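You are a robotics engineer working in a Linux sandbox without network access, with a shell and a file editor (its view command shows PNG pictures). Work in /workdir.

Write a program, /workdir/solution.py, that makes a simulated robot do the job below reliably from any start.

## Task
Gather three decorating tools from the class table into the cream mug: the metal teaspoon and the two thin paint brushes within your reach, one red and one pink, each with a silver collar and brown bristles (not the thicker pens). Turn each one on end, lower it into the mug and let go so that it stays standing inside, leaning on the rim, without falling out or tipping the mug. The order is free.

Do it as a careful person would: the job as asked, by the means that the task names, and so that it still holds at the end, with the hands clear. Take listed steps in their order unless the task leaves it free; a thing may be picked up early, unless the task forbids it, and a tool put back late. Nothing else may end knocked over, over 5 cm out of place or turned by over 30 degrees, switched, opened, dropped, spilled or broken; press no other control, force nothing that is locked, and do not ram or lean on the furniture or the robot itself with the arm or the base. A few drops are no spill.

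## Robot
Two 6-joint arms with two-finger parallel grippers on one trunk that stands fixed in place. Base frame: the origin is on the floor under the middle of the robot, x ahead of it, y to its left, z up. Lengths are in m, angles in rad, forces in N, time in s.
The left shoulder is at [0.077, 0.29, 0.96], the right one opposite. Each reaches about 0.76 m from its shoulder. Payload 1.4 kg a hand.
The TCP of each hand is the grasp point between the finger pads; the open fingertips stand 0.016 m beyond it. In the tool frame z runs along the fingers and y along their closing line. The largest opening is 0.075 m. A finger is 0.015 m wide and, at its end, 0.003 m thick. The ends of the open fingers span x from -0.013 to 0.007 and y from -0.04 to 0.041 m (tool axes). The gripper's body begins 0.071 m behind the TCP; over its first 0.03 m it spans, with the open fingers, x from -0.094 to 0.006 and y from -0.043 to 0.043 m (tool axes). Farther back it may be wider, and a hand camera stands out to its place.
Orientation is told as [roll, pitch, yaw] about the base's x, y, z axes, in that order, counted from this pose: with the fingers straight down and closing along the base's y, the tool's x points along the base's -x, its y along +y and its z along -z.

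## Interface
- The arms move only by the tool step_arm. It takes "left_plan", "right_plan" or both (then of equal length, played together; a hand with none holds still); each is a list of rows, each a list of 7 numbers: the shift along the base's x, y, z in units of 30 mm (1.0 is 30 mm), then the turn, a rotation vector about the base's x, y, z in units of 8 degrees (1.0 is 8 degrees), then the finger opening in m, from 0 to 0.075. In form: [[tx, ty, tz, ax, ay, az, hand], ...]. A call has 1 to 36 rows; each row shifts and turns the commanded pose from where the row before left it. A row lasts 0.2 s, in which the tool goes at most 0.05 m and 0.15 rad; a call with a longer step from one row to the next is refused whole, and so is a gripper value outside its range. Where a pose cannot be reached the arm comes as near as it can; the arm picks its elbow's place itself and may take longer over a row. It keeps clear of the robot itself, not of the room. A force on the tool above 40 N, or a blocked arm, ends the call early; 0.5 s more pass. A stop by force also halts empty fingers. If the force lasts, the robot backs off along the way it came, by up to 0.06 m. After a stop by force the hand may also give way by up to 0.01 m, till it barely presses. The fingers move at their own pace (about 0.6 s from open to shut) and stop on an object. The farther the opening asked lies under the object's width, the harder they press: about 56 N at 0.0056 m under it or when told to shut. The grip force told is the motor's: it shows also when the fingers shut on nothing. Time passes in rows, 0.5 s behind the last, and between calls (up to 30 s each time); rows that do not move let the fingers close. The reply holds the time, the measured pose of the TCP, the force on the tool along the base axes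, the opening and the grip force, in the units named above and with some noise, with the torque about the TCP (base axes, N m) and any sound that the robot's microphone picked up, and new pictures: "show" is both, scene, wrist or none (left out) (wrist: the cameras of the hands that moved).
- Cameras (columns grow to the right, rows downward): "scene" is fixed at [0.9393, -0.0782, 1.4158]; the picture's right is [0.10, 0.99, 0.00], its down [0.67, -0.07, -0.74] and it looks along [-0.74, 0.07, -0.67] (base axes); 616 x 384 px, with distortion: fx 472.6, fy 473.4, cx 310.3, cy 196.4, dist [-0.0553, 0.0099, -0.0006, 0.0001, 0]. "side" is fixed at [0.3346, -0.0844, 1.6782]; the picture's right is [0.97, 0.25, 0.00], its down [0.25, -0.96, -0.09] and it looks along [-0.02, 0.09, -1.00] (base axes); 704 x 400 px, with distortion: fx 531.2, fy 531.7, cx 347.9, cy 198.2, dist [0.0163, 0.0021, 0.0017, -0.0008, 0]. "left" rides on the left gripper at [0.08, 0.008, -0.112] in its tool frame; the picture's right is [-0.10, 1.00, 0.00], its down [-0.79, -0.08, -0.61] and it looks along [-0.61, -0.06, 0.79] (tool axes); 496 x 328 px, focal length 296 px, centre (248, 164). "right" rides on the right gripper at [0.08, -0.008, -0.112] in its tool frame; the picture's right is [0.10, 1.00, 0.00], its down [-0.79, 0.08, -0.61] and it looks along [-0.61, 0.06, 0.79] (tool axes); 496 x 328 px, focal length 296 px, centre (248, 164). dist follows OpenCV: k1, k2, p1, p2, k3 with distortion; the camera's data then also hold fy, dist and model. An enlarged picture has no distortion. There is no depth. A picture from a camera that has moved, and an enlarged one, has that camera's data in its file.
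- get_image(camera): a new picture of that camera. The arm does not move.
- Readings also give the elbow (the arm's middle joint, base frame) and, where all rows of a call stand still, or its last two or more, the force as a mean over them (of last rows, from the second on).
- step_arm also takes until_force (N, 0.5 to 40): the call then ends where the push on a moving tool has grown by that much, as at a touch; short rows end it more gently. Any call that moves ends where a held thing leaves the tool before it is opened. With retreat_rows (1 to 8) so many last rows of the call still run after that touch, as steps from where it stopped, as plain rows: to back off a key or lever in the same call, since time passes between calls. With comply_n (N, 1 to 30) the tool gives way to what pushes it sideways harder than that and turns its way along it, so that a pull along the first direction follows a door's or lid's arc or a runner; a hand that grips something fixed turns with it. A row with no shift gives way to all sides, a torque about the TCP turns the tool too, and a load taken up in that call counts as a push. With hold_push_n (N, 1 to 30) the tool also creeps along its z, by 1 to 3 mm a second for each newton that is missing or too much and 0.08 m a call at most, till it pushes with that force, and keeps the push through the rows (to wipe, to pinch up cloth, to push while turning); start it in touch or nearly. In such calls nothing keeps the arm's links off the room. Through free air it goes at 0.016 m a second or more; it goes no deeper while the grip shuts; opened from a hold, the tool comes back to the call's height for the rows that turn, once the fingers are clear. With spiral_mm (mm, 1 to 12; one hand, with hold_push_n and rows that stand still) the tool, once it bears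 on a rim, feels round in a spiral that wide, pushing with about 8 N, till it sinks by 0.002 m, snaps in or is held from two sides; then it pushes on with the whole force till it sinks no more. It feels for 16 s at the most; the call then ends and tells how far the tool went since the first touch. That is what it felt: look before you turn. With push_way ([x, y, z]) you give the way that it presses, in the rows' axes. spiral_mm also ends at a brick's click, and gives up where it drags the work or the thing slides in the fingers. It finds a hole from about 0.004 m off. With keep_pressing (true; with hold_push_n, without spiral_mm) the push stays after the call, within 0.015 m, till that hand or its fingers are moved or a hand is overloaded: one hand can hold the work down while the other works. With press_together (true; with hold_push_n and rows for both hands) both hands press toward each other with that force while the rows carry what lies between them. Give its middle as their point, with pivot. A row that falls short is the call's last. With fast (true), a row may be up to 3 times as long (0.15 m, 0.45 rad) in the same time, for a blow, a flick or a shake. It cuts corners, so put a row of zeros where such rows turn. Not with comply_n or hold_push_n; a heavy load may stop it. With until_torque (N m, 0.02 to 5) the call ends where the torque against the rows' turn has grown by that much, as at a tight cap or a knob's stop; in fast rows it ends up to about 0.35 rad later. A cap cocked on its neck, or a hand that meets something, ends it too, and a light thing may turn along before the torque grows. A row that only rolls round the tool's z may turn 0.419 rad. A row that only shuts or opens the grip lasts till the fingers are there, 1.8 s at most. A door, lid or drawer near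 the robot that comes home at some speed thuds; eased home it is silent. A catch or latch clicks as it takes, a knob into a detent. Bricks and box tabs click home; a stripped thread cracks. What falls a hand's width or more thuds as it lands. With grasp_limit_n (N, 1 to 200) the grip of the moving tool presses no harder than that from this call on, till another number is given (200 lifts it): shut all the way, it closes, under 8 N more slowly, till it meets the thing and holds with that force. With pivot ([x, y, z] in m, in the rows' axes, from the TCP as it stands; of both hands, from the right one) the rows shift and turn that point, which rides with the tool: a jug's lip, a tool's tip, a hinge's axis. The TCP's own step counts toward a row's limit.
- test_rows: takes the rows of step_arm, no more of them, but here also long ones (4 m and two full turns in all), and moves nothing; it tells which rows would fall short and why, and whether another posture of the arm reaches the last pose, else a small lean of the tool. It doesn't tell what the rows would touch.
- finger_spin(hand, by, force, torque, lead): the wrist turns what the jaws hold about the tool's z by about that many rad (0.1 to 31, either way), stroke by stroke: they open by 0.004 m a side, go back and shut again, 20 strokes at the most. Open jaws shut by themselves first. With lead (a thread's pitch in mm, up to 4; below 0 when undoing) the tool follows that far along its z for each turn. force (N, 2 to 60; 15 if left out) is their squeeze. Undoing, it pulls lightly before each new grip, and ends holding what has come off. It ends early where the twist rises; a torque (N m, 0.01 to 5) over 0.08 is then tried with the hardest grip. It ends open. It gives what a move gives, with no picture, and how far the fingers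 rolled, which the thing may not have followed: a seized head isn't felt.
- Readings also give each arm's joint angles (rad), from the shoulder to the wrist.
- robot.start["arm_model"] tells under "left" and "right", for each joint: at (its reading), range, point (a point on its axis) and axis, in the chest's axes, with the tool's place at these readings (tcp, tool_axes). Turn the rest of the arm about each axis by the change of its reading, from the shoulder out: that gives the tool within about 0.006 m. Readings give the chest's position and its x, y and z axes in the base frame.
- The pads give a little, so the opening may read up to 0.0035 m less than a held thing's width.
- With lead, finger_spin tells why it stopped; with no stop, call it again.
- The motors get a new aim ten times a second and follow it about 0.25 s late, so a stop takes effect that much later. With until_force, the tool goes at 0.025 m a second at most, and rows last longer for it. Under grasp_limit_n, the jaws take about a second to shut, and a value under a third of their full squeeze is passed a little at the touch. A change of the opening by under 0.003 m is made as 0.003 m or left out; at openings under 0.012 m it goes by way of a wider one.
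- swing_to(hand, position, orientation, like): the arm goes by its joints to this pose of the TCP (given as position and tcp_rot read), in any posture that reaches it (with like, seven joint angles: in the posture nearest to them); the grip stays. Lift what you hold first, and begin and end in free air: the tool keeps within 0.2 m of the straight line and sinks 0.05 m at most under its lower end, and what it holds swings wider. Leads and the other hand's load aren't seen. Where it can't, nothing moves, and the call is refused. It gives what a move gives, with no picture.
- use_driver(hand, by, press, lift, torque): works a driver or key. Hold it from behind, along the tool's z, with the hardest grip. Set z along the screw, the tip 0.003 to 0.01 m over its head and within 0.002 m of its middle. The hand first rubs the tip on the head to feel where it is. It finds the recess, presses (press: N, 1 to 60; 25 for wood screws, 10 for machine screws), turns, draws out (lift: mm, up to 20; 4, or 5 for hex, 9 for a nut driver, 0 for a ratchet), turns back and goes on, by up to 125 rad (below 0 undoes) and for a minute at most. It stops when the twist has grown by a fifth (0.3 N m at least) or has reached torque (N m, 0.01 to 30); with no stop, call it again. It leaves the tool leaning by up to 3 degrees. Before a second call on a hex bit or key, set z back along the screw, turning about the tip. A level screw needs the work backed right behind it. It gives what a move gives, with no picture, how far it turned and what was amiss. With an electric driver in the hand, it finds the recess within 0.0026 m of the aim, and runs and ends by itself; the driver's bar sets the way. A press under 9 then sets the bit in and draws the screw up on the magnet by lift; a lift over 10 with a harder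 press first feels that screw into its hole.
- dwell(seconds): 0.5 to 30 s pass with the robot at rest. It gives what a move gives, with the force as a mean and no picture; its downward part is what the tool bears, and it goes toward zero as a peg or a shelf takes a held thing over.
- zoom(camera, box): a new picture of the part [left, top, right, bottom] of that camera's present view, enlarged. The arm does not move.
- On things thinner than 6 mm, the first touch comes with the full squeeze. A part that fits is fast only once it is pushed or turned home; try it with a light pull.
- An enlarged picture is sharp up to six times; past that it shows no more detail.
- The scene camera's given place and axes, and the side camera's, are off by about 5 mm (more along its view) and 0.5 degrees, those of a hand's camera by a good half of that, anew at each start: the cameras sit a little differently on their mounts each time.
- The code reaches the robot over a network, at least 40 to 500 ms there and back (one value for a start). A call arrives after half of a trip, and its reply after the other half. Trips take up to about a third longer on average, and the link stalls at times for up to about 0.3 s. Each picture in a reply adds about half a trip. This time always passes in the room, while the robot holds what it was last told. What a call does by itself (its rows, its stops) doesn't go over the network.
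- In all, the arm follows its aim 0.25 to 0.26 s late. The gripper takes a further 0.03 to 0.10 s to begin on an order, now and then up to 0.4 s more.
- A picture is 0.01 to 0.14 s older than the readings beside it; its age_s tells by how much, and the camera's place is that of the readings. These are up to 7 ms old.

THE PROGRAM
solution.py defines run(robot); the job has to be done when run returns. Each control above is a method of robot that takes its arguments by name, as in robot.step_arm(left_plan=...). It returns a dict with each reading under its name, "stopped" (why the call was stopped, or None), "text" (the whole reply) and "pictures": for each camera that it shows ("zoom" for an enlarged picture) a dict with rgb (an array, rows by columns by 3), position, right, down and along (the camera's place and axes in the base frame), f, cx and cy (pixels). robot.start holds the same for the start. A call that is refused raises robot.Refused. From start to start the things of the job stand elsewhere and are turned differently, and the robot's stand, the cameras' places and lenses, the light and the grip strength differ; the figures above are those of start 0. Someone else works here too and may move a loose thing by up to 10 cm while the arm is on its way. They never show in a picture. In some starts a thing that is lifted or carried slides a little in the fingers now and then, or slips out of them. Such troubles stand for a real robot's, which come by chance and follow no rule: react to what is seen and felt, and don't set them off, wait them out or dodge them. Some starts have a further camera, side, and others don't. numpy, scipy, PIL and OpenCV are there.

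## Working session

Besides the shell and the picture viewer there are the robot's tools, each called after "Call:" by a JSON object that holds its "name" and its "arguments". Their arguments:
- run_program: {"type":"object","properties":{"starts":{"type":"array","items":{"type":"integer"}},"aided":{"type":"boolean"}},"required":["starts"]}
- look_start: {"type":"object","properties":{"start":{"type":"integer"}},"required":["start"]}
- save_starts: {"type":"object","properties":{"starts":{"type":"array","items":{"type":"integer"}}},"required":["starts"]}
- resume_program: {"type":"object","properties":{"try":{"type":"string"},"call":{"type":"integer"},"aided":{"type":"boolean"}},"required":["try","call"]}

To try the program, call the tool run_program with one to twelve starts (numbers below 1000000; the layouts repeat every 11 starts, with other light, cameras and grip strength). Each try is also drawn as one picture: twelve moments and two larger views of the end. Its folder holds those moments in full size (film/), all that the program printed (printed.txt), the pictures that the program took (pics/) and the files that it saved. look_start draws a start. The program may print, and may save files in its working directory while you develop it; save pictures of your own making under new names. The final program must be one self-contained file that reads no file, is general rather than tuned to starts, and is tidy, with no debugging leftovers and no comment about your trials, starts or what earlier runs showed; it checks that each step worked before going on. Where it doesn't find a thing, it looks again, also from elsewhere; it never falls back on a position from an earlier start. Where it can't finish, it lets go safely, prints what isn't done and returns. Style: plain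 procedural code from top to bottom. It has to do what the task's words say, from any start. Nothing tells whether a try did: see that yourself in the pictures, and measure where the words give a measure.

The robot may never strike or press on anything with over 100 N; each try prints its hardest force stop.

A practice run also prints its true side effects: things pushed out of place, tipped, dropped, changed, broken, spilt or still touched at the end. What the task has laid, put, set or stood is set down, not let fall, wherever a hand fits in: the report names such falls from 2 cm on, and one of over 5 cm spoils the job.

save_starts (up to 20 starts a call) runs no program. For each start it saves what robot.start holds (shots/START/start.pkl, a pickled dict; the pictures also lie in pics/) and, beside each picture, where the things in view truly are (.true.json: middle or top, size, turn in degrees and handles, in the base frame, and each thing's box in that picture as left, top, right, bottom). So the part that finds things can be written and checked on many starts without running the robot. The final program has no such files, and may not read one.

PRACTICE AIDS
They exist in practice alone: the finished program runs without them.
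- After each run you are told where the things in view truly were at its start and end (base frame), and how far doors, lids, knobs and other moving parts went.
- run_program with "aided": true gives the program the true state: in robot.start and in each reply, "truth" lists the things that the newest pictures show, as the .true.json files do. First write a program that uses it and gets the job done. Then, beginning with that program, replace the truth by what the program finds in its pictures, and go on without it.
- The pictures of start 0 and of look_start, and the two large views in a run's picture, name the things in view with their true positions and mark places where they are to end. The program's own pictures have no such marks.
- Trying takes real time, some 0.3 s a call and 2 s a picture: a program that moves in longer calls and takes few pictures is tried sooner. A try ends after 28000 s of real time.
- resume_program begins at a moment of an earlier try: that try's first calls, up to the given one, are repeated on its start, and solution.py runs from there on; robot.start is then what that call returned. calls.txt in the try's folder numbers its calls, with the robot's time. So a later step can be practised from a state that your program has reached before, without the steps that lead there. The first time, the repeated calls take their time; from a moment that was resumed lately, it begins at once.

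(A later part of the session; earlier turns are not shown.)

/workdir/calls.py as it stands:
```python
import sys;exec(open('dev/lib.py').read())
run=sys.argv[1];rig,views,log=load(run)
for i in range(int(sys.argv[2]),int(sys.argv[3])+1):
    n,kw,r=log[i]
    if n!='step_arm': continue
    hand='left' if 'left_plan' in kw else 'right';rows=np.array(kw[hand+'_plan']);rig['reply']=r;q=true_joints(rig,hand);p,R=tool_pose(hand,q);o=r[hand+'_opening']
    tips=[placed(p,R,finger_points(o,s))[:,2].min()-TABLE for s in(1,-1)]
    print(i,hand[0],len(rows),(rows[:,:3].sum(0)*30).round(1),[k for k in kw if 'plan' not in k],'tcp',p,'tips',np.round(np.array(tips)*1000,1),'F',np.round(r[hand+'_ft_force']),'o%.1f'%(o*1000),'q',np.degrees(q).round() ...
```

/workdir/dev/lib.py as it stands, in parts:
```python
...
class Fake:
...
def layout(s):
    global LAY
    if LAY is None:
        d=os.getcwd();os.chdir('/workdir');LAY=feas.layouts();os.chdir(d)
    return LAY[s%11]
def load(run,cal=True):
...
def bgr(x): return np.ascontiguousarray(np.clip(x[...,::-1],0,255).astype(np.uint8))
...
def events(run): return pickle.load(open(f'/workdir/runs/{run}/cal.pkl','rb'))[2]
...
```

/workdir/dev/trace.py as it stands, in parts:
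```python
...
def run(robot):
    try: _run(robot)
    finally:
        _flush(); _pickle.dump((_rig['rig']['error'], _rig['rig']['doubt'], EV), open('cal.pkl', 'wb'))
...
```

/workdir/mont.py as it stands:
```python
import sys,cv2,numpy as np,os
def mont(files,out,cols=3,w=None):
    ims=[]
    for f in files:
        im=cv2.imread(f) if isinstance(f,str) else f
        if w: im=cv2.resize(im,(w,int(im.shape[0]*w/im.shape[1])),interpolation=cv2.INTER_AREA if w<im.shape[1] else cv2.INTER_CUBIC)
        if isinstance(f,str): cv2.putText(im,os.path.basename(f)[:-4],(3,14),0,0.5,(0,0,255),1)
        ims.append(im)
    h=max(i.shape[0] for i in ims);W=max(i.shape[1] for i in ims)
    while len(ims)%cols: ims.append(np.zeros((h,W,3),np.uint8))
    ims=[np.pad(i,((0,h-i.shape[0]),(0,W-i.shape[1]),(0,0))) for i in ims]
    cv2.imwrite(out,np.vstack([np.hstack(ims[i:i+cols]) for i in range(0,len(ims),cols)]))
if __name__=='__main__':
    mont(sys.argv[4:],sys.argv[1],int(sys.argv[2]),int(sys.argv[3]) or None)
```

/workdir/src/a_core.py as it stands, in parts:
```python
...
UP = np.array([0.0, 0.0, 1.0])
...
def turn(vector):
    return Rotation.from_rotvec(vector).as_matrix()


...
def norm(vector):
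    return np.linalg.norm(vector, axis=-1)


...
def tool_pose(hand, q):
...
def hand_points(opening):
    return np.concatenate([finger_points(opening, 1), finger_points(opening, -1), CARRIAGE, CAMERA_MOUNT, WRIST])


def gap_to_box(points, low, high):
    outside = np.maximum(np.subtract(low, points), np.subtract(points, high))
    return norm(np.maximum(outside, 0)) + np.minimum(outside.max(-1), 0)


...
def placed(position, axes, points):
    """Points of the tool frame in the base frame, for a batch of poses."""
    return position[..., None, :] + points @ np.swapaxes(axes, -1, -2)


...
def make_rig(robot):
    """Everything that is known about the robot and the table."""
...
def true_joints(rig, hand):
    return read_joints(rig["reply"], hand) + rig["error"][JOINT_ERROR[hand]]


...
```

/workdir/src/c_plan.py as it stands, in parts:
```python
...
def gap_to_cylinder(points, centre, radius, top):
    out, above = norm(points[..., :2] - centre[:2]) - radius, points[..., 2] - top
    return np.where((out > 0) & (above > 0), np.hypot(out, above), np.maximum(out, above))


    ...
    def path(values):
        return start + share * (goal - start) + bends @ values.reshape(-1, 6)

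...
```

```bash
cd /workdir; python3 t61.py 030; python3 t67.py 030; python3 t39.py 030; python3 - <<'EOF'
exec(open('dev/lib.py').read())
for e in events('030_start71'):
    if e['tag'] in('hover','near') and e['name']=='red brush': print(e['tag'],e['call'],e['found'][0]['tail'],e['tail'])
EOF
python3 calls.py 030_start71 88 128 | cut -c1-170
```

```text
pick 030_64(L9,c127):16 030_2000(L9,c127):22 030_53(L9,c109):23 030_68(L2,c101):27 030_76(L10,c80):37 030_61(L6,c108):41 030_73(L7,c99):48 030_70(L4,c106):50 030_71(L5,c208):53 030_67(L1,c78):98 030_66(L0,c84):104 030_69(L3,c86):131
rel 030_64(L9,c128):16 030_70(L4,c181):18 030_73(L7,c163):19 030_2000(L9,c128):22 030_53(L9,c110):23 030_71(L5,c239):24 030_68(L2,c130):25 030_67(L1,c149):25 030_61(L6,c143):27 030_66(L0,c137):29 030_76(L10,c150):31 030_69(L3,c110):34
wall pick 030_53(L9,c42):16 030_61(L6,c47):17 030_70(L4,c69):19 030_64(L9,c50):21 030_2000(L9,c48):24 030_73(L7,c44):30 030_71(L5,c145):32 030_66(L0,c84):33 030_68(L2,c102):34 030_67(L1,c36):35
handle pick 030_73(L7,c52):7 030_61(L6,c115):9 030_70(L4,c63):26 030_76(L10,c83):35 030_53(L9,c43):37 030_71(L5,c45):40 030_68(L2,c53):42 030_64(L9,c57):42 030_2000(L9,c56):42 030_69(L3,c46):60
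wall rel 030_66(L0,c60):3 030_70(L4,c87):5 030_2000(L9,c100):6 030_71(L5,c72):7 030_76(L10,c108):8 030_73(L7,c118):8 030_69(L3,c111):11 030_61(L6,c76):11 030_53(L9,c83):11 030_64(L9,c146):12
handle rel 030_71(L5,c72):14 030_73(L7,c118):16 030_61(L6,c76):16 030_66(L0,c61):25 030_70(L4,c88):26 030_53(L9,c86):27 030_68(L2,c130):28 030_69(L3,c68):30 030_2000(L9,c101):31 030_64(L9,c101):31
moves []
start2000 teas r31 l18 (fit top 6 foot10) | red  r31 l35 (fit top 2 foot 2) | pink r32 l24 (fit top 2 foot 3)
start53 teas r32 l26 (fit top 3 foot 1) | red  r32 l35 (fit top 0 foot 3) | pink r33 l20 (fit top 2 foot 4)
start61 teas r35 l31 (fit top 2 foot 1) | red  r35 l37 (fit top 7 foot 4) | pink r34 l20 (fit top 1 foot 4)
start64 teas r32 l21 (fit top 4 foot 2) | red  r30 l35 (fit top 1 foot 0) | pink r33 l25 (fit top 1 foot 2)
start66 teas r33 l21 (fit top 2 foot 5) | red  r32 l37 (fit top 2 foot 1) | pink r31 l36 (fit top 2 foot 2)
start67 teas r43 l34 (fit top 5 foot13) | red  r31 l37 (fit top 3 foot 1) | pink r33 l36 (fit top 2 foot 3)
start68 teas r30 l24 (fit top 4 foot 4) | red  r30 l35 (fit top 3 foot 6) | pink r32 l36 (fit top 4 foot 1)
start69 teas r39 l32 (fit top 1 foot11) | red  r33 l37 (fit top 2 foot 1) | pink r33 l17 (fit top 1 foot 3)
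start70 teas r27 l 8 (fit top 3 foot16) | red  r30 l35 (fit top 2 foot 1) | pink r29 l32 (fit top 3 foot 3)
start71 teas r30 l32 (fit top 4 foot 7) | pink r31 l36 (fit top 1 foot 2) | red  r33 l37 (fit top 0 foot 6)
start73 teas r27 l20 (fit top 1 foot11) | red  r32 l35 (fit top 3 foot 3) | pink r34 l36 (fit top 0 foot 3)
start76 teas r33 l23 (fit top 5 foot 2) | red  r33 l37 (fit top 9 foot 5) | pink r32 l36 (fit top 1 foot 8)
hover 88 [0.45  0.237 0.733] [0.452 0.244 0.733]
near 91 [0.452 0.242 0.733] [0.449 0.24  0.733]
hover 112 [0.45  0.237 0.733] [0.451 0.246 0.733]
near 115 [0.451 0.242 0.733] [0.449 0.241 0.733]
hover 136 [0.448 0.245 0.733] [0.45  0.246 0.733]
near 139 [0.447 0.239 0.733] [0.448 0.245 0.733]
hover 209 [0.466 0.226 0.733] [0.465 0.222 0.733]
near 212 [0.467 0.232 0.733] [0.465 0.224 0.733]
88 l 1 [0. 0. 0.] ['show'] tcp [0.437 0.282 0.819] tips [72.7 72.6] F [-1.  0.  1.] o23.7 q [  7.  26. 114.  29. 127. -72.] 
89 l 4 [ 14.6 -54.  -53.3] [] tcp [0.464 0.233 0.773] tips [27.2 26.1] F [-1.  0.  7.] o23.7 q [ -1.  34. 114.  12. 123. -61.] 
90 l 2 [-9.9 -4.1 -9.4] [] tcp [0.463 0.231 0.768] tips [22.6 21.4] F [2. 1. 9.] o23.7 q [ -1.  35. 115.  10. 123. -61.] 
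91 l 1 [0. 0. 0.] ['show'] tcp [0.463 0.231 0.768] tips [22.6 21.4] F [-0.  1.  8.] o23.7 q [ -1.  35. 115.  10. 123. -61.] 
92 l 4 [ -6.2  -0.9 -18.6] [] tcp [0.464 0.232 0.759] tips [13.2 12.3] F [-3.  1. 15.] o23.7 q [ -1.  37. 114.  10. 123. -61.] 
93 l 5 [0. 0. 0.] ['hold_push_n', 'push_way'] tcp [0.464 0.232 0.761] tips [14.7 13.7] F [ 2. -1. 10.] o23.7 q [ -1.  36. 114.  10. 123. -61.] 
94 l 3 [0. 0. 4.] [] tcp [0.463 0.232 0.762] tips [16.2 15.3] F [ 3. -1.  8.] o23.7 q [ -1.  36. 114.  11. 123. -61.] 
95 l 2 [0. 0. 0.] [] tcp [0.463 0.232 0.762] tips [15.9 15.4] F [ 3. -0.  9.] o12.7 q [ -1.  36. 114.  11. 123. -61.] 
96 l 5 [0. 0. 0.] ['hold_push_n', 'push_way'] tcp [0.463 0.231 0.763] tips [17.3 16.8] F [ 2. -0.  8.] o12.7 q [ -1.  36. 114.  11. 123. -61.] 
97 l 3 [0. 0. 4.] [] tcp [0.463 0.232 0.764] tips [18.2 17.7] F [ 4. -1.  6.] o12.7 q [ -1.  36. 114.  11. 123. -61.] 
98 l 2 [0. 0. 0.] [] tcp [0.463 0.232 0.764] tips [17.9 17.8] F [3. 0. 5.] o0.0 q [ -1.  36. 114.  11. 123. -61.] 
99 l 2 [0. 0. 0.] [] tcp [0.462 0.232 0.764] tips [18.1 17.3] F [ 2. -1.  6.] o23.9 q [ -1.  36. 114.  11. 123. -61.] 
100 l 3 [ 0.2 -0.  68.4] [] tcp [0.433 0.225 0.816] tips [68.2 70.6] F [-5. -0. -2.] o23.9 q [ -1.  27. 113.  27. 126. -61.] 
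101 l 19 [-238.4  394.2  284. ] [] tcp [0.189 0.605 1.102] tips [355.2 355.1] F [ 0. -2. -4.] o23.9 q [67. -6. 86. 64. 89.  1.] 
111 l 20 [ 238.  -330.3 -288. ] [] tcp [0.437 0.29  0.821] tips [74.9 74.5] F [-2. -2.  1.] o23.9 q [  9.  26. 114.  30. 127. -73.] 
112 l 1 [0. 0. 0.] ['show'] tcp [0.435 0.288 0.82 ] tips [73.7 73.5] F [-1.  0.  2.] o23.9 q [  8.  26. 114.  30. 127. -73.] 
113 l 4 [ 14.9 -58.9 -54.9] [] tcp [0.465 0.233 0.777] tips [31.3 29.7] F [-2. -1. 12.] o23.9 q [ -1.  33. 115.  11. 123. -61.] 
114 l 2 [-12.3  -2.8 -14.1] [] tcp [0.461 0.234 0.767] tips [20.7 19.6] F [-3. -1. 11.] o23.9 q [ -1.  35. 115.  11. 123. -61.] 
115 l 1 [0. 0. 0.] ['show'] tcp [0.46  0.233 0.765] tips [19.4 18.5] F [-1. -1.  9.] o23.9 q [ -1.  35. 115.  11. 123. -61.] 
116 l 4 [ -4.4  -1.1 -16.1] [] tcp [0.459 0.235 0.756] tips [10.3  9.7] F [-3. -0. 16.] o23.9 q [ -1.  36. 115.  10. 122. -60.] 
117 l 5 [0. 0. 0.] ['hold_push_n', 'push_way'] tcp [0.46  0.235 0.759] tips [12.8 12.2] F [ 1. -0.  9.] o23.9 q [ -1.  36. 115.  11. 122. -60.] 
118 l 3 [0. 0. 4.] [] tcp [0.459 0.235 0.76 ] tips [13.7 13.2] F [ 2. -1.  7.] o23.9 q [ -1.  36. 115.  11. 122. -60.] 
119 l 2 [0. 0. 0.] [] tcp [0.459 0.235 0.76 ] tips [13.9 13.6] F [ 4. -1.  7.] o13.0 q [ -1.  36. 115.  11. 122. -60.] 
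120 l 5 [0. 0. 0.] ['hold_push_n', 'push_way'] tcp [0.459 0.234 0.76 ] tips [13.9 13.5] F [2. 0. 7.] o13.0 q [ -1.  36. 115.  11. 122. -60.] 
121 l 3 [0. 0. 4.] [] tcp [0.459 0.234 0.763] tips [16.3 16. ] F [ 5. -0.  6.] o13.0 q [ -1.  35. 115.  11. 123. -61.] 
122 l 2 [0. 0. 0.] [] tcp [0.459 0.234 0.763] tips [16.3 16.2] F [ 5. -1.  5.] o0.0 q [ -1.  35. 115.  11. 123. -61.] 
123 l 2 [0. 0. 0.] [] tcp [0.458 0.234 0.763] tips [16.4 15.9] F [ 3. -1.  7.] o23.9 q [ -1.  35. 115.  12. 123. -61.] 
124 l 3 [ 0.3 -0.  68.4] [] tcp [0.429 0.226 0.814] tips [66.2 68.9] F [ 1. -0. -3.] o23.9 q [ -1.  27. 113.  27. 125. -60.] 
125 l 20 [-235.1  393.3  285.2] [] tcp [0.19  0.604 1.104] tips [357.8 357.6] F [ 1. -2. -5.] o23.9 q [66. -5. 85. 64. 89.  0.] 
```

```bash
cd /workdir && cat > t71.py <<'EOF'
# smallest true gaps between the hand (at call ends) and the other things on the table
exec(open('dev/lib.py').read())
SKIP=('paint brush','teaspoon','mug','desk mug','work mat','white paper sheet')
def things(log):
    T={}
    for n,kw,r in log:
        for t in r.get('truth') or []:
            if t['name'] not in SKIP and 'size' in t and 'centre' in t: T.setdefault((t['name'],round(t['centre'][0],1),round(t['centre'][1],1)),t)
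    return list(T.values())
def gap(t,pts):
    loc=(pts-t['centre'])@turn(np.radians(t['yaw'])*UP);h=np.array(t['size'])/2
    if abs(h[0]-h[1])<0.012: return gap_to_cylinder(loc,np.zeros(3),h[:2].max(),h[2])
    return gap_to_box(loc,-h,h)
def job(run):
    log=pickle.load(open(f'runs/{run}/log.pkl','rb'));E=events(run);rig=make_rig(Fake(log[0][2]));T=things(log);k=0;best=(9,);off=np.zeros(3)
    for i,(n,kw,r) in enumerate(log[1:],1):
        while k+1<len(E) and E[k+1]['call']<i: k+=1
        e=E[k];rig['error']=e['error']
        if n!='step_arm' or 'name' not in e: continue
        off=np.r_[(layout(int(run[9:]))['mug'][0]-e['mug'])[:2],0]
        hand='left' if 'left_plan' in kw else 'right';rig['reply']=r;p,R=tool_pose(hand,true_joints(rig,hand));pts=placed(p+off,R,hand_points(r[hand+'_opening']))
        for t in T:
            g=gap(t,pts)
            if g.min()<best[0]: best=(g.min(),i,t['name'][:12],e['name'][:4],'cam' if 72<=g.argmin()<82 else 'p%d'%g.argmin(),np.degrees(np.arcsin(-R[2,0])))
    return run,best,T
if __name__=='__main__':
  from multiprocessing import Pool
  R=Pool(2).map(job,sorted(os.path.basename(p) for a in sys.argv[1:] for p in glob.glob('runs/%s*'%a) if os.path.exists(p+'/cal.pkl')))
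  for r,b,_ in sorted(R,key=lambda x:x[1][0])[:22]: print('%s L%d %.0f'%(r[:3]+'_'+r[9:],int(r[9:])%11,1000*b[0]),'c%d %s %s %s t%.0f'%b[1:],end=' | ')
  print();print([(t['name'],t['centre'],t['size']) for r,_,T in R if r=='030_start71' for t in T if norm(np.array(t['centre'])-[.5,0,.75])<0.45])
EOF
python3 t71.py 020 021 022 023 026 027 030; python3 - <<'EOF'
exec(open('dev/lib.py').read())
rig,views,log=load('030_start71');V={v['call']:v for v in views if not v['zoom']}
mont([bgr(V[c]['rgb']) for c in(88,91)]+[cv2.resize(bgr(rig['survey']['rgb']),(496,int(496*rig['survey']['rgb'].shape[0]/rig['survey']['rgb'].shape[1])),interpolation=cv2.INTER_AREA)],'v/m.png',3)
EOF
```

```text
030_71 L5 -15 c92 dusting pouc red  p97 t38 | 023_120 L10 -4 c139 dusting pouc pink p60 t-9 | 023_131 L10 -3 c139 dusting pouc pink p60 t-10 | 020_38 L5 -2 c79 dusting pouc red  p98 t23 | 027_76 L10 -2 c136 dusting pouc pink p60 t-10 | 027_71 L5 -1 c85 dusting pouc red  p97 t31 | 020_49 L5 -1 c131 dusting pouc red  p97 t24 | 021_60 L5 -1 c78 dusting pouc red  p97 t24 | 023_65 L10 -1 c154 dusting pouc pink p60 t-9 | 027_74 L8 -1 c153 dusting pouc pink p58 t-10 | 022_63 L8 -0 c127 dusting pouc pink p58 t-10 | 021_52 L8 -0 c126 dusting pouc pink p12 t-10 | 023_103 L4 0 c142 fluted pastr pink p23 t-10 | 027_70 L4 1 c135 fluted pastr pink p23 t-10 | 020_52 L8 3 c63 dusting pouc teas p100 t31 | 021_59 L4 4 c132 fluted pastr pink p23 t-11 | 030_67 L1 5 c83 large round  red  p36 t-17 | 030_70 L4 5 c158 fluted pastr pink p23 t-10 | 026_210 L1 5 c134 large round  pink p23 t-16 | 020_48 L4 7 c169 fluted pastr pink p23 t-9 | 021_56 L1 11 c72 large round  red  p36 t-10 | 021_54 L10 12 c47 wooden rolli teas p45 t32 | 
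[('dusting pouch', [0.406, 0.353, 0.78], [0.039, 0.037, 0.064]), ('fluted pastry cutter', [0.462, 0.312, 0.748], [0.075, 0.075, 0.036]), ('cornflour pot', [0.406, 0.353, 0.749], [0.068, 0.068, 0.039]), ('large round pastry cutter', [0.54, 0.266, 0.745], [0.076, 0.076, 0.03]), ('buttercream tub lid', [0.538, 0.424, 0.772], [0.116, 0.116, 0.01]), ('glass ramekin', [0.628, 0.303, 0.749], [0.077, 0.077, 0.038]), ('buttercream tub', [0.538, 0.424, 0.751], [0.108, 0.108, 0.043]), ('dusting pouch', [0.687, 0.152, 0.774], [0.039, 0.037, 0.052]), ('cornflour pot', [0.687, 0.152, 0.749], [0.068, 0.068, 0.039]), ('wooden rolling pin', [0.699, 0.022, 0.743], [0.189, 0.027, 0.027]), ('yellow fondant bag', [0.789, 0.055, 0.74], [0.12, 0.14, 0.02]), ('crumpled cling film', [0.627, 0.403, 0.74], [0.072, 0.06, 0.021]), ('cornflour pot', [0.384, 0.35, 0.749], [0.068, 0.068, 0.039]), ('dusting pouch', [0.386, 0.35, 0.78], [0.039, 0.037, 0.064]), ('glass ramekin', [0.776, 0.262, 0.749], [0.077, 0.077, 0.038])]
```

View /workdir/v/m.png

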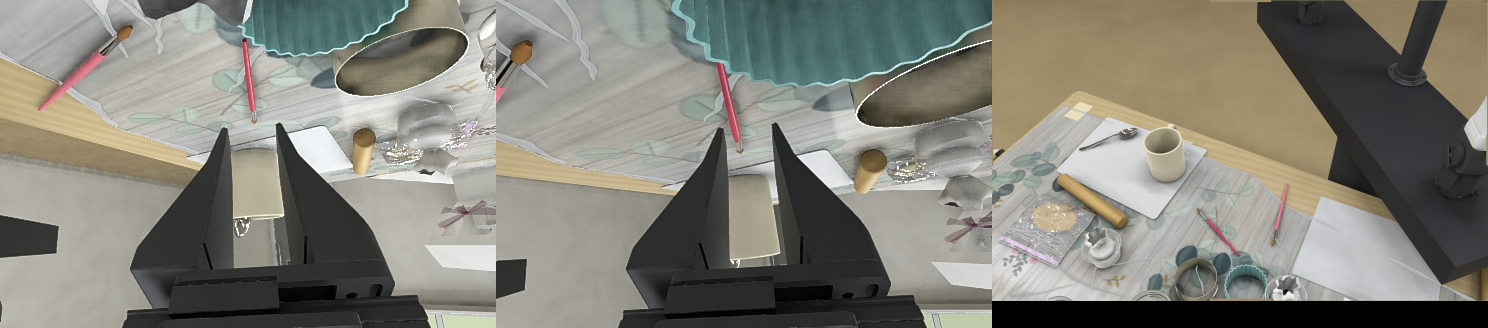

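```bash
cd /workdir && ls && wc -l src/*.py solution.py
```

```text
ba.py
build.py
calls.py
dev
ends.py
feas.py
fit.py
geo.py
hp.py
kin.py
lay.py
mkbench.py
mont.py
mz.py
pics
runs
shots
show.py
solution.py
src
start0
summ.py
t1.py
t10.py
t11.py
t12.py
t13.py
t14.py
t15.py
t16.py
t17.py
t18.py
t19.py
t2.py
t20.py
t21.py
t22.py
t23.py
t24.py
t25.py
t26.py
t27.py
t28.py
t29.py
t3.py
t30.py
t31.py
t32.py
t33.py
t34.py
t35.py
t36.py
t37.py
t38.py
t39.py
t4.py
t40.py
t41.py
t42.py
t43.py
t44.py
t45.py
t46.py
t47.py
t48.py
t49.py
t5.py
t50.py
t51.py
t52.py
t53.py
t54.py
t55.py
t56.py
t57.py
t6.py
t60.py
t61.py
t62.py
t63.py
t64.py
t65.py
t66.py
t67.py
t68.py
t69.py
t69b.py
t7.py
t70.py
t71.py
t8.py
t8s.py
t9.py
tips.py
v
   455 src/a_core.py
   356 src/b_vision.py
   308 src/c_plan.py
   183 src/d_act.py
   219 src/e_run.py
  1608 solution.py
  3129 total
```

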